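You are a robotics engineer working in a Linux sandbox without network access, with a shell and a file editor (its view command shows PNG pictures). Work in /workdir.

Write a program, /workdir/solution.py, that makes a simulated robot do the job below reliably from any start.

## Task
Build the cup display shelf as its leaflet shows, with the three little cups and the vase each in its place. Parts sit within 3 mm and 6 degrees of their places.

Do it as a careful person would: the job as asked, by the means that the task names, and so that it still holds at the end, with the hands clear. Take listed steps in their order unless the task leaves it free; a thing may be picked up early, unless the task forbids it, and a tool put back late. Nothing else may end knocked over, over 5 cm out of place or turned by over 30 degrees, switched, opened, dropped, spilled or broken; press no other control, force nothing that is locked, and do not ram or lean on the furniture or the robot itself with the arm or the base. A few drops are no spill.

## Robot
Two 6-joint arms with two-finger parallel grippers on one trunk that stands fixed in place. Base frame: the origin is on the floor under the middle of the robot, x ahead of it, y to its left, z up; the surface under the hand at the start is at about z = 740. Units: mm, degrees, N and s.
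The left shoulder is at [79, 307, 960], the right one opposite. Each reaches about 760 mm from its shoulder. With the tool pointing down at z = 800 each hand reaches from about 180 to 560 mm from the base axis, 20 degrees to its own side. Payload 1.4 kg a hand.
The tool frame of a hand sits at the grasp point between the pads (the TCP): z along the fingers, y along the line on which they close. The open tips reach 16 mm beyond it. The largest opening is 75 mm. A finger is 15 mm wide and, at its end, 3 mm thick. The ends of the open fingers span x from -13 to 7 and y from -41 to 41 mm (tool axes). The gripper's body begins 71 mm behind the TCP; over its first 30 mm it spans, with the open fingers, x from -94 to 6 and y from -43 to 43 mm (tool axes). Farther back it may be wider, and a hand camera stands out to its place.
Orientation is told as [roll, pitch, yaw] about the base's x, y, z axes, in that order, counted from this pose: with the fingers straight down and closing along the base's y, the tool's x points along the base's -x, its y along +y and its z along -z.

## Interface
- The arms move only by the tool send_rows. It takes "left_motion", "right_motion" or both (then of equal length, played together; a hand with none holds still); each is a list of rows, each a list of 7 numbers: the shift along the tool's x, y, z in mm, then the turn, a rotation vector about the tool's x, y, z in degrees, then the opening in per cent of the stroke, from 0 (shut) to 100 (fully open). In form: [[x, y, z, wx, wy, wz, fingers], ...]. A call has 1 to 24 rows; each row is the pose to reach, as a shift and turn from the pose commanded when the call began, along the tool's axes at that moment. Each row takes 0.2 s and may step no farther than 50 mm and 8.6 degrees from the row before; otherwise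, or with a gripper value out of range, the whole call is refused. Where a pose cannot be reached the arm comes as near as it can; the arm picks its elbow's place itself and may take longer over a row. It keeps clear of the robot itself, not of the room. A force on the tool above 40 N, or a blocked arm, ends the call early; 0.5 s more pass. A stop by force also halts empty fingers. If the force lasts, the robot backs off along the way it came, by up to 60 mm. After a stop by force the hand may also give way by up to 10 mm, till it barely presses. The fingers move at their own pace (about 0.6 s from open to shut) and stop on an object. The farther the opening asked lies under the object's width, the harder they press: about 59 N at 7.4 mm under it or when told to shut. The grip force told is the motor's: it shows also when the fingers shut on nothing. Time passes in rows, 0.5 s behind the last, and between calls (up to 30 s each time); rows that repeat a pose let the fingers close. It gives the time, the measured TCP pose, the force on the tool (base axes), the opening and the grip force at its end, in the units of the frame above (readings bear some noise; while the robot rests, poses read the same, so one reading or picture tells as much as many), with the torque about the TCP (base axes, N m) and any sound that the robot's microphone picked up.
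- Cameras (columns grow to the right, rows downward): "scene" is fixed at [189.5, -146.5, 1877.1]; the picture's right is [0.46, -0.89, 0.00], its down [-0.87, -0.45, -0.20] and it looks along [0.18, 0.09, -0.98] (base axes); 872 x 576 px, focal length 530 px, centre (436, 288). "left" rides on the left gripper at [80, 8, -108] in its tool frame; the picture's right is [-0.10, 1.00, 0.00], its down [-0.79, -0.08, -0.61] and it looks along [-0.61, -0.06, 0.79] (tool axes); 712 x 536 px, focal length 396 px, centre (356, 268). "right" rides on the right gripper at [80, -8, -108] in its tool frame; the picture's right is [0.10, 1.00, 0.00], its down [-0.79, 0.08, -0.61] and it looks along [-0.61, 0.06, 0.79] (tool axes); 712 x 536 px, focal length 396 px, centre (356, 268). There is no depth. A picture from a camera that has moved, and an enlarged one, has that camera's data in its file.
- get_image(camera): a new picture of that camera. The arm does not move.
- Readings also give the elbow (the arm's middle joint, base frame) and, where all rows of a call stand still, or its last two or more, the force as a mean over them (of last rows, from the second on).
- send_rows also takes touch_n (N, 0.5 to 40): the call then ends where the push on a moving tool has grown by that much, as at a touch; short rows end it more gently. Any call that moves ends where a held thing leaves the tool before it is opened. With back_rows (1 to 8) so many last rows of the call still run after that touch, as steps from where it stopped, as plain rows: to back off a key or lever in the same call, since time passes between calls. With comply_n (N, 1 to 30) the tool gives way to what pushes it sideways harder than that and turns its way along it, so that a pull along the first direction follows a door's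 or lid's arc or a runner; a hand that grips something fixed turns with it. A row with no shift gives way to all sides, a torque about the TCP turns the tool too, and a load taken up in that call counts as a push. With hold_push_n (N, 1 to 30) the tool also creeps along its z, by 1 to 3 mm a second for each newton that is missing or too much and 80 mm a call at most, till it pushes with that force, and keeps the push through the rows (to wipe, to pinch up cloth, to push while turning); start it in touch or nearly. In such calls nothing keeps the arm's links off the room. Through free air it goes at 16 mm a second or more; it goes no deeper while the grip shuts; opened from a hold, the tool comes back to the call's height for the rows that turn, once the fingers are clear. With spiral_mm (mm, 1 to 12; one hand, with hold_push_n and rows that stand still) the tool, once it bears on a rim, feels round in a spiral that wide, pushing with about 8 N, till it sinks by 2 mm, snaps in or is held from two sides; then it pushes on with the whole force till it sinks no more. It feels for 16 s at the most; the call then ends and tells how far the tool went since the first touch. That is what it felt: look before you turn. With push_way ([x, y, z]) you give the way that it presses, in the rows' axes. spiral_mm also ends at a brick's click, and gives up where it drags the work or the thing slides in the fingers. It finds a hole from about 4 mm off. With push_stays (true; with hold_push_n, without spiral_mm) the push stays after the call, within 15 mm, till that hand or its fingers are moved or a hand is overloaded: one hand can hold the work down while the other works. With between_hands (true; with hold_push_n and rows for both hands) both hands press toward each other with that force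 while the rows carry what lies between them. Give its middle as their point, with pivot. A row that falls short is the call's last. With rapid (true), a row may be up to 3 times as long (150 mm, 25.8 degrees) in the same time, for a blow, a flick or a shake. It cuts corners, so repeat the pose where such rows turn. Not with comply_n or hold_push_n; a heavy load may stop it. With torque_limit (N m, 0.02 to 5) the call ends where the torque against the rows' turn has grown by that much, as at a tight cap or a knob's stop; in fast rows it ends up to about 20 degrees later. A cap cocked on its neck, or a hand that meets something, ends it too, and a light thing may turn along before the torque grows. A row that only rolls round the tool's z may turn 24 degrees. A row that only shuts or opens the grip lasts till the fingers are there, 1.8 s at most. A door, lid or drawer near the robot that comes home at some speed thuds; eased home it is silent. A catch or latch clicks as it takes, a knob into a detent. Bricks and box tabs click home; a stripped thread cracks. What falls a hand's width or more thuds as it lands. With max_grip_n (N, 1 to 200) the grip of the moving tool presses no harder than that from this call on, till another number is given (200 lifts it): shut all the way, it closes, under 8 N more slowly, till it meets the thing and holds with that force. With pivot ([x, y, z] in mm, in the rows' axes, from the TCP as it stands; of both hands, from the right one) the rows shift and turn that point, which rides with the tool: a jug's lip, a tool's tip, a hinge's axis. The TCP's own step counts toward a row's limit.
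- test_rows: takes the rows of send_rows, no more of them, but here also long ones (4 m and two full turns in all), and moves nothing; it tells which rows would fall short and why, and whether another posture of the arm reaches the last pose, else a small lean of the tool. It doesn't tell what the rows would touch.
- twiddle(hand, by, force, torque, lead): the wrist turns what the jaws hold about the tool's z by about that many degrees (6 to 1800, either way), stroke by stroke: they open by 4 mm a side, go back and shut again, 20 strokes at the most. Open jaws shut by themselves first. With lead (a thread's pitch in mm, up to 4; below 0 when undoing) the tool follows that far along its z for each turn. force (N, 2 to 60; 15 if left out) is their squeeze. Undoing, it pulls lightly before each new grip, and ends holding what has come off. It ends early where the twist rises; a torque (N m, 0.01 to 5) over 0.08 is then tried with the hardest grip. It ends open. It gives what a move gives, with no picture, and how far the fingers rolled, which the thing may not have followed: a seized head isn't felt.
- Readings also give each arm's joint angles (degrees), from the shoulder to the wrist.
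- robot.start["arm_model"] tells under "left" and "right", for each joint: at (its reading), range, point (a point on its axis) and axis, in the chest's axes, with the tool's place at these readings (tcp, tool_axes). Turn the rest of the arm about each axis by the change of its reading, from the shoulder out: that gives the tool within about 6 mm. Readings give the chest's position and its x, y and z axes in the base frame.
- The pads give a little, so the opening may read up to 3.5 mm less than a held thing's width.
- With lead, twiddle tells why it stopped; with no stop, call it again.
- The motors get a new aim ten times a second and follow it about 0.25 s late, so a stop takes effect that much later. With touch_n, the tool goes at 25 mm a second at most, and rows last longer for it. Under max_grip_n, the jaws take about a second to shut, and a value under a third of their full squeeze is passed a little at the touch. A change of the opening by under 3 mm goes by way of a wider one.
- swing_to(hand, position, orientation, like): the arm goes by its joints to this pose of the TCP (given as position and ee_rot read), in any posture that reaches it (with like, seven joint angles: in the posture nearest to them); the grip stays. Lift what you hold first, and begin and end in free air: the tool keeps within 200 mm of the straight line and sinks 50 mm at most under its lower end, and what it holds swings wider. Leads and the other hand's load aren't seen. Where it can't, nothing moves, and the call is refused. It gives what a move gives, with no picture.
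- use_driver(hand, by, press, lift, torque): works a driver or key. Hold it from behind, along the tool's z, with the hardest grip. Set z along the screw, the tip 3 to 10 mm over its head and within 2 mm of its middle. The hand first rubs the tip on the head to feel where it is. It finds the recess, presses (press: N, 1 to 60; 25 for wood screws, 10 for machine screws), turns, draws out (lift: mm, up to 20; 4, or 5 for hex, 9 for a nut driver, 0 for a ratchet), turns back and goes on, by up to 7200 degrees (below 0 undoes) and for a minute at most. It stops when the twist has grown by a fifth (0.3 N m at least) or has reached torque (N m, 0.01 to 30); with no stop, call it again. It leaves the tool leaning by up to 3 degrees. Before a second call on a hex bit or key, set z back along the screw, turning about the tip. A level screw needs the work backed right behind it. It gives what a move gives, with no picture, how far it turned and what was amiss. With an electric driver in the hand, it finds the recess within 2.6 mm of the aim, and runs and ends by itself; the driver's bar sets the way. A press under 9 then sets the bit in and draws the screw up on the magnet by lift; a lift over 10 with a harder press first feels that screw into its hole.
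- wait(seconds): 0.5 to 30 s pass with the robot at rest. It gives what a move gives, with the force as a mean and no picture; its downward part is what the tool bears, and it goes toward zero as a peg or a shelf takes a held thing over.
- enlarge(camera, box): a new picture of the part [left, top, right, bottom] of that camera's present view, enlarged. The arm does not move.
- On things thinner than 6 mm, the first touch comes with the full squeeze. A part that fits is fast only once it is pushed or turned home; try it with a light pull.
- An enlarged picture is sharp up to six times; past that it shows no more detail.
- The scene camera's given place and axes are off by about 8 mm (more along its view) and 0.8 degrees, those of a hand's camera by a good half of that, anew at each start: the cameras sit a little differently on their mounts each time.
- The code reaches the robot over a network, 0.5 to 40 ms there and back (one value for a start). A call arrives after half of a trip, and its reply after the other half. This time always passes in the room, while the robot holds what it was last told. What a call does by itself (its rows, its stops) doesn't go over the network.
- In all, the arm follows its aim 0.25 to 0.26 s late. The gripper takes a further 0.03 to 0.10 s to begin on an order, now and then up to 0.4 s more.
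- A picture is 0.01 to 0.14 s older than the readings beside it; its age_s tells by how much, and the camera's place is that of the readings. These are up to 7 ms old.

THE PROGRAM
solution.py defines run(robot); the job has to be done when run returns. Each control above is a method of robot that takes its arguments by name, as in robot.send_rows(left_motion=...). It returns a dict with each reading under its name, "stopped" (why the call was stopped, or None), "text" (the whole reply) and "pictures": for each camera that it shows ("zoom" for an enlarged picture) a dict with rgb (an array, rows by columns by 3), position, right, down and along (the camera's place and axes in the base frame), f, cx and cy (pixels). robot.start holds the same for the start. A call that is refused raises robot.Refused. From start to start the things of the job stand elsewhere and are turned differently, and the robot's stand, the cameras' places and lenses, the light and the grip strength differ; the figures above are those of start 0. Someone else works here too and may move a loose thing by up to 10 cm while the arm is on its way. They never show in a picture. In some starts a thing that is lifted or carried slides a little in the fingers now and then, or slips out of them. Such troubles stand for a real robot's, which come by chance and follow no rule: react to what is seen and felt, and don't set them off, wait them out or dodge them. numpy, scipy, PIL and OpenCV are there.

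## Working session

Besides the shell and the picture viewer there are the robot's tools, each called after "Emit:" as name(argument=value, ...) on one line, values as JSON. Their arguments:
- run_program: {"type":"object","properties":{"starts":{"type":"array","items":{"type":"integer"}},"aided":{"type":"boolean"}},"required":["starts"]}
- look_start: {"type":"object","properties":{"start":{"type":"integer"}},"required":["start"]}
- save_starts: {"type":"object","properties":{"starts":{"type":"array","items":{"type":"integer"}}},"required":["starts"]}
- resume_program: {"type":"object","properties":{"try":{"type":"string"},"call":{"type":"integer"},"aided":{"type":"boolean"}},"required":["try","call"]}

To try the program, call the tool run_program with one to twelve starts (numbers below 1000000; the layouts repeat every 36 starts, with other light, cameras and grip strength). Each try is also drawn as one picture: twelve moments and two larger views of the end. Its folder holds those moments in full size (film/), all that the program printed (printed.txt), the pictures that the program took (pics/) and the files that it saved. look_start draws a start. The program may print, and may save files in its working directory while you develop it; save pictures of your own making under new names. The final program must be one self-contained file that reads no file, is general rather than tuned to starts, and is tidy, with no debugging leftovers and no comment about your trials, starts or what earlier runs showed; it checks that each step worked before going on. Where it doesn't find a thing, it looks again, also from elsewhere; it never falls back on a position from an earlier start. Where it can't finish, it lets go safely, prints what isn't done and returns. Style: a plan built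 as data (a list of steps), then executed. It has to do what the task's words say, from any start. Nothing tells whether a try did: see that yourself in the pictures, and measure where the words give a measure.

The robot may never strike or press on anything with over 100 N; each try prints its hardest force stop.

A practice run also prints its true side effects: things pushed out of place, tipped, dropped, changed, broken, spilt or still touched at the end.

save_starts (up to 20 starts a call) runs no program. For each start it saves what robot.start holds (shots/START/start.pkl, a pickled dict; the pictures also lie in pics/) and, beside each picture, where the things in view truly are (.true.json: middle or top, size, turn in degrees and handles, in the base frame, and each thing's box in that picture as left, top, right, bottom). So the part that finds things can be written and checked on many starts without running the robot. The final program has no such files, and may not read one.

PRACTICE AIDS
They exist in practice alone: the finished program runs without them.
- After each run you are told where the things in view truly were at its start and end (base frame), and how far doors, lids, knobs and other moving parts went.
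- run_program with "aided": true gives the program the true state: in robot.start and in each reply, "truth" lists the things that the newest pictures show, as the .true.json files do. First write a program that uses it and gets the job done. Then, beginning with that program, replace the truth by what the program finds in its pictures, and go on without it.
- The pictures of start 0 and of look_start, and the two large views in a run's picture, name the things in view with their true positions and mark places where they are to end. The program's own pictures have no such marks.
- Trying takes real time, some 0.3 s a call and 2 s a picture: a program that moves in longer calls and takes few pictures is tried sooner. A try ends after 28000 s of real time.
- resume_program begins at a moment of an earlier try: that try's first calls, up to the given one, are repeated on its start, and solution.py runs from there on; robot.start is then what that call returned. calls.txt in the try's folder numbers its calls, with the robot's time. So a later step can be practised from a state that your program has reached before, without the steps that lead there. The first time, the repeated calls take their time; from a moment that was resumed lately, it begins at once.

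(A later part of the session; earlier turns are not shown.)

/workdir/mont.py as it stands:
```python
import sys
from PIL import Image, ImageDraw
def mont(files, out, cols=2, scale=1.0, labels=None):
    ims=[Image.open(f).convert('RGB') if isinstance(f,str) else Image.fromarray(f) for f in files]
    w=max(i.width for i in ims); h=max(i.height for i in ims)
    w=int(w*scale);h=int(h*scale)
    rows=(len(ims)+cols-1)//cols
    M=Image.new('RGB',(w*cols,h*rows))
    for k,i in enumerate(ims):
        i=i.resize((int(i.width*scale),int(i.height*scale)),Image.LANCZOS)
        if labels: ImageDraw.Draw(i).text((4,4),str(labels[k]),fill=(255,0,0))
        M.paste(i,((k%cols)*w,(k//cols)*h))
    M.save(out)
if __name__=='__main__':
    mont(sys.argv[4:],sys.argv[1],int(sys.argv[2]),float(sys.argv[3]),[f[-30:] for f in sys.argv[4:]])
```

```bash
cd /workdir; ls; wc -l src/*.py; cat build.py dev.py t16.py
```

```text
__pycache__
build.py
core.py
dev.py
kin.py
meas.py
mont.py
pics
runs
shots
solution.py
src
start0
t1.py
t10.py
t11.py
t12.py
t13.py
t14.py
t15.py
t16.py
t2.py
t3.py
t4.py
t5.py
t6.py
t7.py
t8.py
tmp
v.py
  142 src/a_geom.py
  252 src/b_shapes.py
  238 src/c_vision.py
   73 src/d_belief.py
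  405 src/e_world.py
 1110 total
import glob,sys,os
os.chdir('/workdir')
core=''.join(open(f).read() for f in sorted(glob.glob('src/[a-y]_*.py')))
open('core.py','w').write(core)
if len(sys.argv)>1:
    tail='' if sys.argv[1]=='final' else open(sys.argv[1]).read()
    open('solution.py','w').write(core+tail)
print(len(core.splitlines()),'lines')
"""offline helpers"""
import core as c, numpy as np, cv2, json, pickle, glob
from mont import mont
np.set_printoptions(precision=2,suppress=True,linewidth=220)
NAMES={'shelf plinth':'plinth','short upright':'short upright','tall upright':'tall upright','four-slot board':'four-slot board','three-slot board':'three-slot board','long top board':'top board','end crest':'crest','thimble cup':'cup','little vase':'vase','slotted parts holder':'holder'}
SH=dict(c.KIT)
def truth(n):
    out={}
    for cam in ('scene','left','right'):
        for t in json.load(open(f'/workdir/shots/{n}/pics/000_{cam}.true.json'))['things']:
            if t['name'] in NAMES:
                s=SH[NAMES[t['name']]]; z=756 if isinstance(s,c.Upright) else 740+s.tenon
                out[t['name'],tuple(t['centre'])]=(NAMES[t['name']],c.shift(*t['centre'][:2],z)@c.turn(c.Z,t['yaw']))
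    P=[p for p in out.values() if p[0]!='holder']
    U=[T for s,T in P if s=='tall upright']; R=U[0].copy(); R[:3,3]=np.mean([T[:3,3] for T in U],0)
    S=np.mean([T[:3,3] for s,T in P if s=='short upright'],0)
    if (c.inv(R)@[*S,1])[1]>0: R=R@c.HALF_TURN
    return P+[('holder',R@c.shift(50,-40,-16))]
def overlay(view,m=c):
    img=view.picture.rgb.copy(); C=view.camera()[0]
    for p in view.world.parts:
        if not p.found: continue
        s=view.sight([p]); T=m.inv(C)@p.pose; pts,w,_=s.samples(T)
        if not len(pts): continue
        uv,n,_=s.project(T,pts,w); o,st=view.picture.nearest_edge(uv,n,2.)
        col=(0,255,0) if p.last_fit is not None and p.last_fit.good else (255,0,0)
        for u,a,b in zip(uv,o,st): cv2.circle(img,(int(u[0]*16),int(u[1]*16)),10,col if abs(a)<1.2 and b>.3 else (255,0,255),-1,cv2.LINE_AA,4)
    return img
from dev import *
from core import *
import time,sys
ims=[]
for n in range(18):
    st=pickle.load(open(f'shots/{n}/start.pkl','rb')); TR=truth(n); t0=time.time()
    w=World(st); txt=''
    for h in [None]+w.hands:
        d=st['pictures'][h.name if h else 'scene']; v=View(w,d,h)
        if h: ok=w.find_camera(v); txt+='' if ok else ' NOCAM'
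        w.study(v); w.detect_missing(v); ims.append(overlay(v)); txt+=' %d'%sum(p.found for p in w.parts)
    bad=[]
    for p in w.parts:
        if not p.found: bad.append('-'+p.name); continue
        c_=[T for s,T in TR if s==p.name]
        if not c_: continue
        T=min(c_,key=lambda T:length(T[:3,3]-p.pose[:3,3])); d=length(T[:3,3]-p.pose[:3,3]); a=min(length(between(T@k,p.pose)[3:]) for k in p.shape.twins)
        if d>14 or (a>4 and p.shape.profile is None): bad.append(f'{p.name}({d:.0f},{a:.0f})')
    print(n,txt,'%.1fs'%(time.time()-t0),bad)
pickle.dump(ims,open('tmp/ims.pkl','wb'))
```

```bash
cd /workdir; cat src/a_geom.py src/b_shapes.py
```

```text
"""Builds the cup display shelf of the leaflet with a two-armed robot.

Every part is known by its shape.  A Kalman filter holds the poses of the parts together with the
errors of the arms and cameras, and is fed by fitting the parts' edges to pictures.  The leaflet is
a list of steps; for each part a grasp and a free path are planned, the part is carried to its
place and eased home, and the result is looked at before the next part is fetched.

Units: mm and degrees.  Poses are 4 x 4 matrices in the robot's base frame.
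"""
import itertools

import cv2
import numpy as np
from scipy.spatial import ConvexHull
from scipy.spatial.transform import Rotation

cv2.setNumThreads(1)

TABLE = 740.0
DEG = np.pi / 180
X, Y, Z = 0, 1, 2


# ---------------------------------------------------------------- poses

def shift(x, y, z):
    T = np.tile(np.eye(4), np.broadcast(x, y, z).shape + (1, 1))
    T[..., 0, 3], T[..., 1, 3], T[..., 2, 3] = x, y, z
    return T


def turn(axis, angle):
    c, s = np.cos(np.multiply(angle, DEG)), np.sin(np.multiply(angle, DEG))
    T = np.tile(np.eye(4), c.shape + (1, 1))
    i, j = (axis + 1) % 3, (axis + 2) % 3
    T[..., i, i], T[..., i, j], T[..., j, i], T[..., j, j] = c, -s, s, c
    return T


def inv(T):
    out = np.zeros_like(T)
    out[..., :3, :3] = np.swapaxes(T[..., :3, :3], -1, -2)
    out[..., :3, 3:] = -out[..., :3, :3] @ T[..., :3, 3:]
    out[..., 3, 3] = 1
    return out


def motion(v):
    """The pose change of a shift and a rotation vector."""
    T = shift(*v[:3])
    T[:3, :3] = Rotation.from_rotvec(np.array(v[3:], float) * DEG).as_matrix()
    return T


def between(A, B):
    """The shift and rotation vector that lead from pose A to pose B, in A's axes."""
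    D = inv(A) @ B
    return np.concatenate([D[..., :3, 3], Rotation.from_matrix(D[..., :3, :3]).as_rotvec() / DEG], -1)


def adjoint(T):
    """Turns a small motion told in the frame T into the same motion told in T's parent frame."""
    A = np.zeros((6, 6))
    A[:3, :3] = A[3:, 3:] = T[:3, :3]
    A[:3, 3:] = np.cross(T[:3, 3], T[:3, :3].T).T * DEG
    return A


def moved(T, points):
    return points @ np.swapaxes(T[..., :3, :3], -1, -2) + T[..., None, :3, 3]


def length(v):
    return np.sqrt((v * v).sum(-1))


def unit(v):
    return v / np.maximum(length(v), 1e-9)[..., None]


def grid(*axes):
    return np.array(list(itertools.product(*axes)), float)


def ring(radius, z, count):
    a = np.arange(count) * 2 * np.pi / count
    return np.c_[radius * np.cos(a), radius * np.sin(a), np.full(count, z)]


# ---------------------------------------------------------------- the arms' kinematics

SIDES = {'left': 1, 'right': -1}
DOWN = np.diag([-1.0, 1, -1, 1])
LINKS = [shift(0, 0, 0), shift(20, 0, 0), shift(0, 0, 264), shift(245, 0, 60), shift(0, 0, -74), shift(0, 0, 0)]
AXES = [Z, Y, Y, Y, X, Z]
FLANGE = shift(-44, 0, -166.3) @ DOWN
LOWEST = np.array([-120, -88, -88, -178, -88, -118.0])
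HIGHEST = np.array([120, 118, 85, -2, 88, 118.0])


def frames(side, q):
    """The frames of the six joints and of the tool at the joint angles q."""
    T, out = shift(60, 300 * side, 960), []
    for j in range(6):
        T = T @ LINKS[j] @ turn(AXES[j], q[..., j])
        out.append(T)
    return out + [T @ FLANGE]


def tool_pose(side, q):
    return frames(side, q)[-1]


def joint_angles(side, T):
    """The joint angles for tool poses; NaN where the arm is too short."""
    wrist = (T @ inv(FLANGE))[..., :3, 3] - [60, 300 * side, 960]
    swing = np.arctan2(wrist[..., 1], wrist[..., 0]) / DEG
    R = turn(Z, -swing) @ T @ DOWN
    pitch = np.arctan2(R[..., 0, 2], R[..., 2, 2])
    pitch = np.where(pitch > 2.0, pitch - 2 * np.pi, pitch)
    lean = -np.arcsin(np.clip(R[..., 1, 2], -1, 1))
    roll = np.arctan2(R[..., 1, 0], R[..., 1, 1])
    r = length(wrist[..., :2]) - 20 + 74 * np.sin(pitch)
    z = wrist[..., 2] + 74 * np.cos(pitch)
    span, upper, fore = np.hypot(r, z), 264, np.hypot(245, 60)
    with np.errstate(invalid='ignore'):
        shoulder = np.arctan2(r, z) - np.arccos((upper ** 2 + span ** 2 - fore ** 2) / (2 * upper * span))
        elbow = np.arccos((span ** 2 - upper ** 2 - fore ** 2) / (2 * upper * fore)) - np.arctan2(245, 60)
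    return np.stack([swing * DEG, shoulder, elbow, pitch - shoulder - elbow, lean, roll], -1) / DEG


def jacobian(side, q):
    """The tool's motion, in its own axes, for one degree of each joint."""
    *joints, tool = frames(side, q)
    return np.array([adjoint(inv(tool) @ F)[:, 3 + axis] for F, axis in zip(joints, AXES)]).T


def room_to_limits(q):
    """How many degrees the joint nearest to its limit has left; negative if out of reach."""
    room = np.minimum(q - LOWEST, HIGHEST - q)
    room[..., 2] = np.minimum(room[..., 2], q[..., 2] + 66)
    return np.nan_to_num(room.min(-1), nan=-99)


# ---------------------------------------------------------------- shapes

class Solid:
    """The convex hull of some points."""

    def __init__(self, points):
        hull = ConvexHull(points)
        self.corners = np.asarray(points, float)[hull.vertices]
        self.planes = np.unique(hull.equations.round(5), axis=0)
        self.centre = (self.corners.min(0) + self.corners.max(0)) / 2
        self.radius = length(self.corners - self.centre).max()

    def distance(self, points):
        return (points @ self.planes[:, :3].T + self.planes[:, 3]).max(-1)

    def blocks(self, eye, points, grow):
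        """Whether the solid, grown by so much, lies between the eye and each point."""
        start = self.planes[:, :3] @ eye + self.planes[:, 3] - grow
        slope = (points - eye) @ self.planes[:, :3].T
        t = -start / np.where(slope == 0, 1e-9, slope)
        return np.where(slope < 0, t, 0).max(1) < np.where(slope >= 0, t, 1).min(1).clip(max=1)


def box(xs, ys, zs):
    return Solid(grid(xs, ys, zs))


def loop(points):
    return np.stack([points, np.roll(points, -1, 0)], 1)


def rectangle(x, half_x, half_y, z):
    return loop(np.array([(x - half_x, -half_y, z), (x + half_x, -half_y, z),
                          (x + half_x, half_y, z), (x - half_x, half_y, z)], float))


HALF_TURN = turn(Z, 180)
SLOT = (6.4, 13.4)
TENON = 11.0
PLATE_GRIPS = [(0, X, 12), (0, Y, 56), (6, Y, 56), (-6, Y, 56)]


class Shape:
    """A part's form.  Its origin lies in the middle of the face that it rests on when in place.

    solids: convex pieces; edges: straight edges that show in pictures; skin: points on its surface;
    twins: the turns that leave it looking the same; grips: (point, closing axis, width);
    usual: the share of its edges that a picture shows at least; wobble: how far its height and its
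    two tilts may be off when it stands on the table.
    """
    profile, squeeze, tenon, usual, wobble = None, 55.0, 0.0, 0.7, (0.1, 0.1, 0.1)

    def finish(self, colour, solids, edges, twins, grips):
        self.colour, self.solids, self.twins, self.grips = colour, solids, np.array(twins), grips
        self.edges = np.concatenate(edges) if edges else np.zeros((0, 2, 3))
        self.corners = np.concatenate([s.corners for s in solids])
        low, high = self.corners.min(0), self.corners.max(0)
        self.centre, self.size, self.top = (low + high) / 2, high - low, high[2]
        self.radius = length(self.corners - self.centre).max()
        points = grid(*[np.linspace(a, b, int((b - a) / 3) + 2) for a, b in zip(low + 0.2, high - 0.2)])
        points = points[np.abs(self.distance(points) + 0.5) < 0.6]
        self.skin = points[np.unique(np.floor(points / 9), axis=0, return_index=True)[1]]
        self.hull = Solid(self.corners)
        self.skin = np.r_[self.skin, self.hull.corners]

    def distance(self, points):
        return np.min([s.distance(points) for s in self.solids], 0)

    def on_table(self, T):
        """The part so turned, resting on the table above the origin."""
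        middle = moved(T, self.centre[None])[0]
        return shift(-middle[0], -middle[1], TABLE - moved(T, self.corners)[:, 2].min()) @ T

    def rests(self, fallen):
        """The ways in which it may rest on the table: as laid out, or also after a fall."""
        return [self.on_table(T) for T in [np.eye(4)] + (self.falls if fallen else [])]


class Slab(Shape):
    """A board with slots along its middle line."""
    usual, wobble, falls = 0.82, (0.03, 0.02, 0.01), []

    def __init__(self, colour, size, slots, foot=0.0, bevel=0.0):
        x, y, h = size[0] / 2, size[1] / 2, size[2]
        self.slots = slots
        bounds = [-x] + [s + d for s in slots for d in (-SLOT[0], SLOT[0])] + [x]
        solids = [box((-x, x), (side * SLOT[1], side * y), (0, h)) for side in (-1, 1)]
        solids += [box(ends, (-y, y), (0, h)) for ends in zip(bounds[::2], bounds[1::2])]
        top, bottom = rectangle(0, x - bevel, y - bevel, h), rectangle(0, x - bevel, y - bevel, foot)
        edges = [top, bottom, np.stack([top[:, 0], bottom[:, 0]], 1)]
        edges += [rectangle(s, *SLOT, z) for s in slots for z in ([h] if foot else [h, 0])]
        self.finish(colour, solids, edges, [np.eye(4)], [])


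class Board(Slab):
    """A shelf board: gripped across its width, or lengthwise with a finger in a slot."""

    def __init__(self, colour, long, slots):
        super().__init__(colour, (long, 56, 12), slots)
        over = shift(0, 0, 12) @ turn(X, 180)
        self.twins = np.array([np.eye(4), HALF_TURN, over, over @ HALF_TURN])
        self.grips = [((x, 0, 12), Y, 56) for x in (0, -20, 20, -40, 40, -60, 60)]
        starts = [-long / 2] + [s + SLOT[0] for s in slots]
        ends = [s - SLOT[0] for s in slots] + [long / 2]
        self.grips += [(((a + b) / 2, 0, 12), X, b - a) for a in starts for b in ends if 5 < b - a < 69]


def tenon_shape(root, tip):
    """The solid and the edges of a tenon that reaches from one height to another."""
    base, rim = rectangle(0, 6, 13, root), rectangle(0, 6, 13, tip - 1.4 * np.sign(tip - root))
    end = rectangle(0, 4.5, 11.5, tip)
    solid = Solid(np.r_[base[:, 0], rim[:, 0], end[:, 0]])
    return solid, [rim, end, np.stack([base[:, 0], rim[:, 0]], 1), base[::2]]


def plate_edges(outline):
    """The edges of a plate 12 mm thick with this open outline of (y, z) points."""
    front, back = [np.c_[np.full(len(outline), x), outline] for x in (-5.8, 5.8)]
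    return [loop(front)[:-1], loop(back)[:-1], np.stack([front, back], 1)[1:-1]]


class Upright(Shape):
    tenon, falls = TENON, [turn(Y, 90), turn(X, 90)]

    def __init__(self, high):
        self.high = high
        solids, edges = [box((-6, 6), (-28, 28), (0, high))], []
        for root, tip in ((0, -TENON), (high, high + TENON)):
            solid, lines = tenon_shape(root, tip)
            solids, edges = solids + [solid], edges + lines
        for s in (-1, 1):
            edges += plate_edges([(13 * s, 0.1), (27.85 * s, 0.1), (27.85 * s, high - 0.1), (13 * s, high - 0.1)])
        over = shift(0, 0, high) @ turn(X, 180)
        heights = sorted({10, 25, high / 2, high - 25, high - 10})
        grips = [((x, 0, z), axis, width) for z in heights for x, axis, width in PLATE_GRIPS]
        self.finish('brown', solids, edges, [np.eye(4), HALF_TURN, over, over @ HALF_TURN], grips)


class Crest(Shape):
    tenon, wobble, falls = TENON, (0.5, 0.5, 5), [turn(Y, 90)]

    def __init__(self):
        half = [(13, 0.5), (27.9, 0.5), (27.9, 11.7), (20, 21.7)]
        outline = half + [(0, 30)] + [(-y, z) for y, z in half[::-1]]
        solid, edges = tenon_shape(0, -TENON)
        body = Solid([(x, y, z) for x in (-6, 6) for y, z in outline])
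        grips = [((x, 0, 15 if axis == X else 8), axis, width) for x, axis, width in PLATE_GRIPS]
        self.finish('brown', [body, solid], edges + plate_edges(outline), [np.eye(4), HALF_TURN], grips)


class Vessel(Shape):
    """A turned cup or vase; pieces are runs of (radius, height), each of them convex."""
    squeeze, usual = 20.0, 0.66

    def __init__(self, colour, pieces, rims, grips, falls):
        self.falls = [turn(Y, angle) for angle in falls]
        self.profile = np.concatenate([loop(np.array(p, float))[:-1] for p in pieces])
        self.rims = rims
        solids = [Solid(np.concatenate([ring(r, z, 16) for r, z in p])) for p in pieces]
        self.finish(colour, solids, [], turn(Z, np.arange(0, 360, 15)), [((0, 0, z), Y, w) for z, w in grips])

    def outline(self, eye):
        """The rims and the outline as seen from the eye, as short straight edges."""
        edges = [loop(ring(r, z, 28)) for r, z in self.rims]
        away, bearing = np.hypot(eye[0], eye[1]) + 1e-6, np.arctan2(eye[1], eye[0])
        (r0, z0), (r1, z1) = self.profile[:, 0].T, self.profile[:, 1].T
        graze = (r0 + (r1 - r0) / (z1 - z0) * (eye[2] - z0)) / away
        spread = np.arccos(graze.clip(-1, 1))
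        for side in (-1, 1):
            a = bearing + side * spread
            for i in range(len(a)):
                if abs(graze[i]) < 1:
                    edges.append([[(r * np.cos(a[i]), r * np.sin(a[i]), z) for r, z in self.profile[i]]])
                start = a[i - 1] if i else bearing
                arc = np.linspace(start, a[i], int(abs(a[i] - start) / 0.25) + 2)
                edges.append(loop(np.c_[r0[i] * np.cos(arc), r0[i] * np.sin(arc), z0[i] + 0 * arc])[:-1])
        return np.concatenate(edges)


PLINTH = Slab('brown', (280, 88, 22), (-115, 20, 115), foot=3.0, bevel=0.3)
SHORT, TALL, CREST = Upright(55), Upright(122), Crest()
FOUR_SLOT = Board('yellow', 165, (-67.5, -42.5, 42.5, 67.5))
THREE_SLOT = Board('yellow', 150, (-60, 0, 60))
TOP_BOARD = Board('red', 219, (-95.5, -72.5, 72.5, 95.5))
CUP = Vessel('glaze', [[(14.8, 0), (14.8, 2.8)], [(14.8, 2.8), (22.4, 12.4), (23, 32)]], [(23, 32), (20.5, 32)],
             [(22, 45)], [88, 180])
VASE = Vessel('black', [[(15.3, 0), (20.6, 12.9), (20.6, 39.5), (7.6, 60.7)], [(7.6, 60.7), (7.7, 76.8)],
                        [(7.7, 76.8), (11, 82)]], [(11, 82)], [(71, 22), (30, 41)], [90])

HOLDER_SLOTS = {(x, y): None for x in (-75, -25, 25, 75) for y in (-40, 40)}
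HOLDER_SLOTS.update({(-75, -40): SHORT, (-25, -40): SHORT, (25, 40): SHORT, (75, 40): SHORT,
                     (-75, 40): TALL, (-25, 40): TALL})
PLATFORM = box((-90, 185), (-405, 405), (825, 897))
HOLDER = Slab('pale', (200, 150, 16), (), bevel=0.1)
HOLDER.edges = np.concatenate([HOLDER.edges] + [rectangle(x, 7, 14, 16) + (0, y, 0) for x, y in HOLDER_SLOTS])


# ---------------------------------------------------------------- the gripper, in the tool's frame

def finger_piece(*levels):
    """A piece of the +y finger from (z, near x, far x, inner y, outer y) levels; y counts from the pad."""
    return np.array([(x, y, z) for z, near, far, inner, outer in levels for x in (near, far) for y in (inner, outer)])


FINGER = [finger_piece((16, 2, -8, 0, 2.5), (13, 4, -11, 0, 3), (-11, 4, -31, 0.5, 7.6)),
          finger_piece((-11, 4, -31, 0.5, 7.6), (-30, 4, -49, 1.8, 15.8), (-47, 4, -70, 1.8, 23.2)),
          finger_piece((-47, 4, -74, 1.8, 23.2), (-57, 6, -98, 1.8, 23), (-66, 6.5, -98, 1.8, 23))]
FINGER_SOLIDS = {1: [Solid(p) for p in FINGER], -1: [Solid(p * (1, -1, 1)) for p in FINGER]}
FINGER_EDGES = np.array([[(4.04, 2.48, 14.69), (3.49, 7.53, -10.72)], [(3.49, 7.53, -10.72), (3.38, 23.16, -47.56)],
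                         [(3.38, 23.16, -47.56), (6.5, 22.77, -62.54)], [(1.55, -0.04, 16), (-7.15, -0.12, 15.69)],
                         [(-7.15, -0.12, 15.69), (-19.73, -0.11, 1.58)], [(-19.73, -0.11, 1.58), (-47.63, 1.82, -29.3)]])
PALM = box((-98, 7), (-50, 50), (-88, -59))
SLIDER = box((-98, 7), (-23, 23), (-70, -57))
PAD = np.array([-3.0, 0, 8])
MOUNTS = {'left': motion([79.6, 7.9, -108.5, -28.44, -31.38, 91.75]),
          'right': motion([79.3, -7.8, -108.5, -30.58, -27.72, 81.06])}


def gripper_solids(width):
    fingers = [(solid, shift(0, side * width / 2, 0)) for side in (1, -1) for solid in FINGER_SOLIDS[side]]
    return fingers + [(PALM, np.eye(4))] + [(SLIDER, shift(0, side * width / 2, 0)) for side in (1, -1)]


class Fingers:
    """The outline of the fingers, which tells where a hand's camera sits."""
    profile, solids = None, []

    def __init__(self, width):
        edges = FINGER_EDGES + (0, width / 2, 0)
        self.edges = np.r_[edges, edges * (1, -1, 1)]


def balls(start, end, radius, count):
    return np.c_[np.linspace(start, end, count), np.full(count, radius)]


ARM_BALLS = {0: balls((10, 0, -40), (20, 0, 0), 55, 2),
             1: np.r_[balls((0, 0, 50), (0, 0, 215), 42, 5), [(0, 0, 264, 55)]],
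             2: np.r_[[(30, 0, 45, 56)], balls((75, 0, 60), (215, 0, 60), 38, 5)],
             3: np.array([(0, 0, 0, 46), (35, 0, -30, 36), (60, 0, -74, 44)], float),
             6: np.r_[balls((-44, 0, -105), (-44, 0, -180), 35, 4), balls((-5, 0, -122), (67, 0, -122), 9, 7),
                      [(88, 0, -119, 28), (-78, 0, -102, 26)]]}


def arm_balls(side, q):
    """Balls that cover an arm above its palm: centre and radius."""
    F = frames(side, q)
    centres = np.concatenate([moved(F[j], b[:, :3]) for j, b in ARM_BALLS.items()], -2)
    radii = np.concatenate([b[:, 3] for b in ARM_BALLS.values()])
    return np.concatenate([centres, np.broadcast_to(radii[:, None], centres.shape[:-1] + (1,))], -1)
```

```bash
cd /workdir; cat src/c_vision.py src/d_belief.py
```

```text
# ---------------------------------------------------------------- fitting shapes to pictures

RANDOM = np.random.default_rng(1)
BINS = 8
WEAKEST_EDGE = 0.3
HUES = {'red': (-8, 15, 1.5), 'brown': (15, 52, 1.0), 'pale': (38, 57, 0.55), 'yellow': (48, 72, 0.56)}


class Picture:
    def __init__(self, data):
        self.rgb, self.f = data['rgb'], data['f']
        self.centre = np.array([data['cx'], data['cy']]) - 0.5
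        self.size = np.array(self.rgb.shape[1::-1])
        mix = np.float32([[0.3, 0.5, 0.2], [1.2, 0, -1.2], [1.2, -1.2, 0]])
        self.tones = cv2.transform(np.sqrt(self.rgb.astype(np.float32) + 8), mix)
        logs = np.log(cv2.GaussianBlur(self.rgb, (0, 0), 1).astype(np.float32) + 8)
        self.hues = cv2.transform(logs, np.float32([[1, -1, 0], [0, 1, -1], [0, 1, 0]]))
        self.edge_gaps = None

    def balance(self, table_pixels):
        """From now on colours are told against that of the table, which most of these pixels show."""
        hues = self.hues[self.cells(table_pixels)]
        grey = hues[(np.abs(hues[:, 0] + 0.05) < 0.15) & (np.abs(hues[:, 1]) < 0.2) & (hues[:, 2] > 4.3)]
        self.hues -= np.median(grey, 0) if len(grey) > 20 else np.float32([-0.04, 0.02, 5])

    def coloured(self, pixels, colour):
        red, yellow, light = np.moveaxis(self.hues[self.cells(pixels)], -1, 0)
        strength, angle = np.hypot(red, yellow), np.arctan2(yellow, red) / DEG
        if colour == 'black':
            return (light < -0.35) & (strength < 0.14)
        if colour == 'table':
            return (strength < 0.04) & (light < 0.25)
        if colour == 'glaze':
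            return (strength < 0.1) | (red < 0)
        low, high, most = HUES[colour]
        return (strength > 0.08) & (strength < most) & (angle > low) & (angle < high)

    def pixels(self, points):
        return points[..., :2] / np.maximum(points[..., 2:], 1) * self.f + self.centre

    def rays(self, pixels):
        return np.concatenate([(pixels - self.centre) / self.f, np.ones(pixels.shape[:-1] + (1,))], -1)

    def holds(self, points, border=4):
        uv = self.pixels(points)
        return (points[..., 2] > 25) & ((uv > border) & (uv < self.size - 1 - border)).all(-1)

    def cells(self, pixels):
        uv = (pixels + 0.5).astype(np.int32)
        return uv[..., 1].clip(0, self.size[1] - 1), uv[..., 0].clip(0, self.size[0] - 1)

    def gap_to_edge(self, pixels, normals):
        """How many pixels away the nearest edge with about that normal is."""
        if self.edge_gaps is None:
            smooth = cv2.GaussianBlur(self.tones, (0, 0), 0.9)
            dx, dy = [(cv2.Sobel(smooth, -1, *d) * 25).astype(np.int16) for d in ((1, 0), (0, 1))]
            rows, cols = np.nonzero(cv2.Canny(dx, dy, 24, 44, L2gradient=True))
            slope = dx[rows, cols].astype(float) + 1j * dy[rows, cols]
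            angle = np.angle((slope ** 2).sum(1)) / (2 * np.pi) * BINS
            self.edge_gaps = np.empty((BINS,) + self.rgb.shape[:2], np.float16)
            for b in range(BINS):
                blank = np.ones(self.rgb.shape[:2], np.uint8)
                near = np.abs((angle - b + BINS / 2) % BINS - BINS / 2) < 0.95
                blank[rows[near], cols[near]] = 0
                self.edge_gaps[b] = cv2.distanceTransform(blank, cv2.DIST_L2, 3).clip(max=99)
        bins = np.rint(np.arctan2(normals[..., 1], normals[..., 0]) / np.pi * BINS).astype(int) % BINS
        return self.edge_gaps[(bins, *self.cells(pixels))].astype(np.float32)

    def nearest_edge(self, pixels, normals, reach):
        """The offset along each normal to the likeliest edge, and that edge's strength."""
        steps = np.arange(-reach - 1.25, reach + 1.3, 0.5)
        along = normals[:, None, ::-1] * (-1, 1)
        line = pixels[:, None] + normals[:, None] * steps[:, None]
        strips = [cv2.remap(self.tones, (line + along * k).astype(np.float32), None, cv2.INTER_CUBIC,
                            borderMode=cv2.BORDER_REPLICATE) for k in (-1.5, 0, 1.5)]
        profile = sum(strips) / 3
        rise = length(profile[:, 3:] - profile[:, :-3])
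        askew = length(strips[2] - strips[0])
        steps = (steps[3:] + steps[:-3])[1:-1] / 2
        before, peak, after = rise[:, :-2], rise[:, 1:-1], rise[:, 2:]
        strength = (peak - (askew[:, 2:-3] + askew[:, 3:-2]) / 2) * ((peak >= before) & (peak > after))
        merit = np.sqrt(strength.clip(0, 2.5)) * np.exp(-0.5 * (steps / (0.6 * reach)) ** 2)
        best = np.arange(len(pixels)), merit.argmax(1)
        bend = np.minimum(before[best] - 2 * peak[best] + after[best], -1e-6)
        return steps[best[1]] + (0.25 * (before[best] - after[best]) / bend).clip(-0.3, 0.3), strength[best]


class Screens:
    """Things that hide others from a camera: posed solids, each grown by a margin, and balls."""

    def __init__(self, solids=(), balls=np.zeros((0, 4))):
        self.solids = [(s, inv(T), grow) for s, T, grow in solids]
        self.bounds = np.array([[*moved(T, s.centre[None])[0], s.radius + max(grow, 0)] for s, T, grow in solids])
        self.balls = balls

    def hide(self, eye, points):
        hidden = self.crossed(self.balls, eye, points).any(0)
        if self.solids:
            for (solid, T, grow), near in zip(self.solids, self.crossed(self.bounds, eye, points)):
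                near &= ~hidden
                if near.any():
                    hidden[near] = solid.blocks(moved(T, eye[None])[0], moved(T, points[near]), grow)
        return hidden

    @staticmethod
    def crossed(balls, eye, points):
        far, centres = length(points - eye), balls[:, :3] - eye
        ahead = centres @ ((points - eye) / far[:, None]).T
        t = ahead.clip(0, far)
        return (centres ** 2).sum(1)[:, None] - 2 * t * ahead + t * t < balls[:, 3:] ** 2


class Sight:
    """A rigid group of shapes before a camera.  Its pose is told in the camera's frame.

    stand: the group's pose in the room; around: screens in the room; fixed: screens that ride with
    the camera, in its frame.
    """

    def __init__(self, picture, group, stand=shift(0, 0, 2 * TABLE), around=Screens(), fixed=Screens()):
        self.picture, self.group, self.around, self.fixed, self.stand = picture, group, around, fixed, stand
        self.own = Screens([(s, T, -0.9 if shape.profile is not None else -0.35)
                            for shape, T in group for s in shape.solids])

    def shown(self, pose, points):
        eye, keep = inv(pose)[:3, 3], self.picture.holds(moved(pose, points))
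        keep[keep] = ~self.fixed.hide(np.zeros(3), moved(pose, points[keep]))
        keep[keep] = ~self.own.hide(eye, points[keep])
        keep[keep] = ~self.around.hide((self.stand @ inv(pose))[:3, 3], moved(self.stand, points[keep]))
        return keep

    def samples(self, pose, most=500, anywhere=False):
        """Visible points on the edges, the edges' directions there and the edges' numbers."""
        edges, numbers = [], []
        for shape, T in self.group:
            turned = shape.profile is not None
            lines = shape.outline(inv(pose @ T)[:3, 3]) if turned else shape.edges
            edges.append(moved(T, lines))
            numbers.append(len(numbers) * 1000 + np.arange(len(lines)) // (7 if turned else 1))
        edges, numbers = np.concatenate(edges), np.concatenate(numbers)
        edges += (TABLE + 0.9 - moved(self.stand, edges)[..., 2:]).clip(0, 2) * self.stand[2, :3]
        ends = self.picture.pixels(moved(pose, edges))
        long = length(ends[:, 1] - ends[:, 0]).clip(1e-3, 900)
        counts = np.where(long > 2, np.maximum(long / max(5, long.sum() / most / 2), 1), 0).astype(int)
        which = np.repeat(np.arange(len(edges)), counts)
        share = (np.arange(len(which)) - (np.cumsum(counts) - counts)[which] + 0.5) / counts[which]
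        ways = edges[which, 1] - edges[which, 0]
        points = edges[which, 0] + share[:, None] * ways
        keep = ~self.own.hide(inv(pose)[:3, 3], points) if anywhere else self.shown(pose, points)
        return points[keep], unit(ways[keep]), numbers[which][keep]

    def colour_share(self, pose):
        """The share of the group's visible surface that has its proper colour in the picture."""
        right = []
        for shape, T in self.group:
            points = moved(T, shape.skin[self.shown(pose, moved(T, shape.skin))])
            right.append(self.picture.coloured(self.picture.pixels(moved(pose, points)), shape.colour))
        right = np.concatenate(right)
        return right.mean() if len(right) > 5 else 1.0

    def project(self, pose, points, ways):
        """Pixels, edge normals and how the pixels follow a small motion of the group."""
        local = moved(pose, points)
        pixels = self.picture.pixels(local)
        normals = unit(self.picture.pixels(moved(pose, points + ways * 0.1)) - pixels)[:, ::-1] * (-1, 1)
        lens = np.zeros((len(points), 2, 3))
        lens[:, 0, 0] = lens[:, 1, 1] = 1
        lens[:, :, 2] = -local[:, :2] / local[:, 2:]
        slide = (lens * (self.picture.f / local[:, 2, None, None])) @ pose[:3, :3]
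        return pixels, normals, np.concatenate([slide, np.cross(points[:, None], slide) * DEG], 2)

    def search(self, pose, root):
        """The likeliest motion of the group, in standard deviations, by a narrowing random search."""
        points, ways, _ = self.samples(pose, 120)
        best = np.zeros(root.shape[1])
        if len(points) < 6:
            return best
        pixels, normals, follow = self.project(pose, points, ways)
        follow = (follow @ root).reshape(-1, len(best))
        spread = follow.T @ follow / len(points)
        scale = np.sqrt(np.trace(spread))
        if scale < 1.2:
            return best
        tries = RANDOM.normal(size=(int(np.clip(scale * 150, 300, 2500)), len(best))) * 1.2
        tries[0], blur = 0, max(scale / 5, 1.5)
        while True:
            gaps = self.picture.gap_to_edge(pixels + (tries @ follow.T).reshape(len(tries), -1, 2), normals)
            merit = 70 * (1 / (1 + (gaps / blur) ** 2)).mean(1) - 0.5 * (tries ** 2).sum(1)
            if blur < 1.0:
                return tries[merit.argmax()]
            seeds = tries[np.argsort(-merit)[:20]]
            step = np.linalg.cholesky(np.linalg.inv(np.eye(len(best)) + spread * (2.2 / blur) ** 2))
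            tries = np.r_[seeds, np.repeat(seeds, 25, 0) + RANDOM.normal(size=(500, len(best))) @ step.T]
            blur *= 0.7

    def fit(self, pose, cov):
        """Fits the edges, starting from a pose with this covariance."""
        values, vectors = np.linalg.eigh(cov)
        root = vectors * np.sqrt(values.clip(0))
        z = self.search(pose, root)
        for reach in (3.5, 2.5, 2.0):
            found = pose @ motion(root @ z)
            points, ways, numbers = self.samples(found)
            if len(points) < 10:
                return None
            pixels, normals, follow = self.project(found, points, ways)
            offsets, strength = self.picture.nearest_edge(pixels, normals, reach)
            sharp = strength > WEAKEST_EDGE
            usable = sharp & ~crowded(pixels, normals)
            slope = np.einsum('ni,nij->nj', normals, follow)
            model_error = 0.12 * self.picture.f / moved(found, points)[:, 2]
            start, rows = z, slope @ root
            for _ in range(5):
                miss = offsets - rows @ (z - start)
                trust = usable / (1 + (miss / (reach * 0.25)) ** 2) * (strength / 1.0).clip(0, 1)
                shared = np.bincount(numbers, trust)[numbers] / 2
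                weight = trust / (0.1 + np.maximum(shared, 1) * (0.06 + model_error ** 2))
                z = np.linalg.solve(np.eye(6) + (rows.T * weight) @ rows, (rows.T * weight) @ (offsets + rows @ start))
        hits = sharp & (np.abs(offsets - rows @ (z - start)) < 0.9 + model_error)
        return Fit(pose @ motion(root @ z), (slope.T * weight) @ slope, hits.mean(), len(points), length(z))


def crowded(pixels, normals):
    """Which edge points have a parallel edge so close by that the two blur into one."""
    across = np.abs(normals @ pixels.T - (normals * pixels).sum(1)[:, None])
    ways = normals[:, ::-1] * (-1, 1)
    along = np.abs(ways @ pixels.T - (ways * pixels).sum(1)[:, None])
    return ((across > 0.6) & (across < 2.6) & (along < 4) & (np.abs(normals @ normals.T) > 0.97)).any(1)


class Fit:
    """A fitted pose; match is the share of the visible edge points that lie on an edge in the picture."""

    def __init__(self, pose, information, match, count, surprise):
        self.pose, self.information, self.match, self.count, self.surprise = pose, information, match, count, surprise
        self.good = False


# ---------------------------------------------------------------- what is believed

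class Guess:
    """An estimated vector or pose.  The error of a pose is told in its own axes."""

    def __init__(self, belief, value, at):
        self.belief, self.value, self.at = belief, value, at

    def rows(self):
        return np.eye(self.at.stop - self.at.start, len(self.belief.cov), self.at.start)

    def estimate(self):
        return self.value, self.rows()

    def nudge(self, change):
        self.value = self.value + change if self.value.ndim == 1 else self.value @ motion(change)

    def restart(self, value, sigma, rows=None):
        """A new value, whose error follows the other errors by these rows and has this noise of its own."""
        cov = self.belief.cov
        rows = 0 * self.rows() if rows is None else rows
        mixed = rows @ cov
        own = mixed @ rows.T + np.diag(np.square(sigma))
        cov[self.at], cov[:, self.at] = mixed, mixed.T
        cov[self.at, self.at] = own
        self.value = value

    def loosen(self, sigma):
        self.belief.cov[self.at, self.at] += np.diag(np.square(sigma))


class Belief:
    """A Kalman filter over all guesses."""

    def __init__(self):
        self.cov, self.guesses = np.zeros((0, 0)), []

    def add(self, value, sigma):
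        guess = Guess(self, np.array(value, float), slice(len(self.cov), len(self.cov) + len(sigma)))
        self.cov = np.pad(self.cov, (0, len(sigma)))
        self.guesses.append(guess)
        guess.loosen(sigma)
        return guess

    def spread(self, rows):
        return rows @ self.cov @ rows.T

    def learn(self, predict, fit):
        """Takes in a fit of the pose that predict() gives, with its rows."""
        pose, rows = predict()
        mixed, spread = self.cov @ rows.T, self.spread(rows)
        gain = mixed @ np.linalg.pinv(spread, 1e-9, hermitian=True)
        for _ in range(2):
            change = gain @ between(pose, fit.pose)
            for guess in self.guesses:
                guess.nudge(change[guess.at])
            pose = predict()[0]
        self.cov = self.cov - mixed @ np.linalg.solve(np.eye(6) + fit.information @ spread, fit.information) @ mixed.T
        self.cov = (self.cov + self.cov.T) / 2


def composed(first, second):
    """The product of two estimated poses, each given with the rows that tell its error."""
    (A, a), (B, b) = first, second
    return A @ B, adjoint(inv(B)) @ a + b


def relative(first, second):
    """The second estimated pose as seen from the first."""
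    (A, a), (B, b) = first, second
    return inv(A) @ B, b - adjoint(inv(B) @ A) @ a
```

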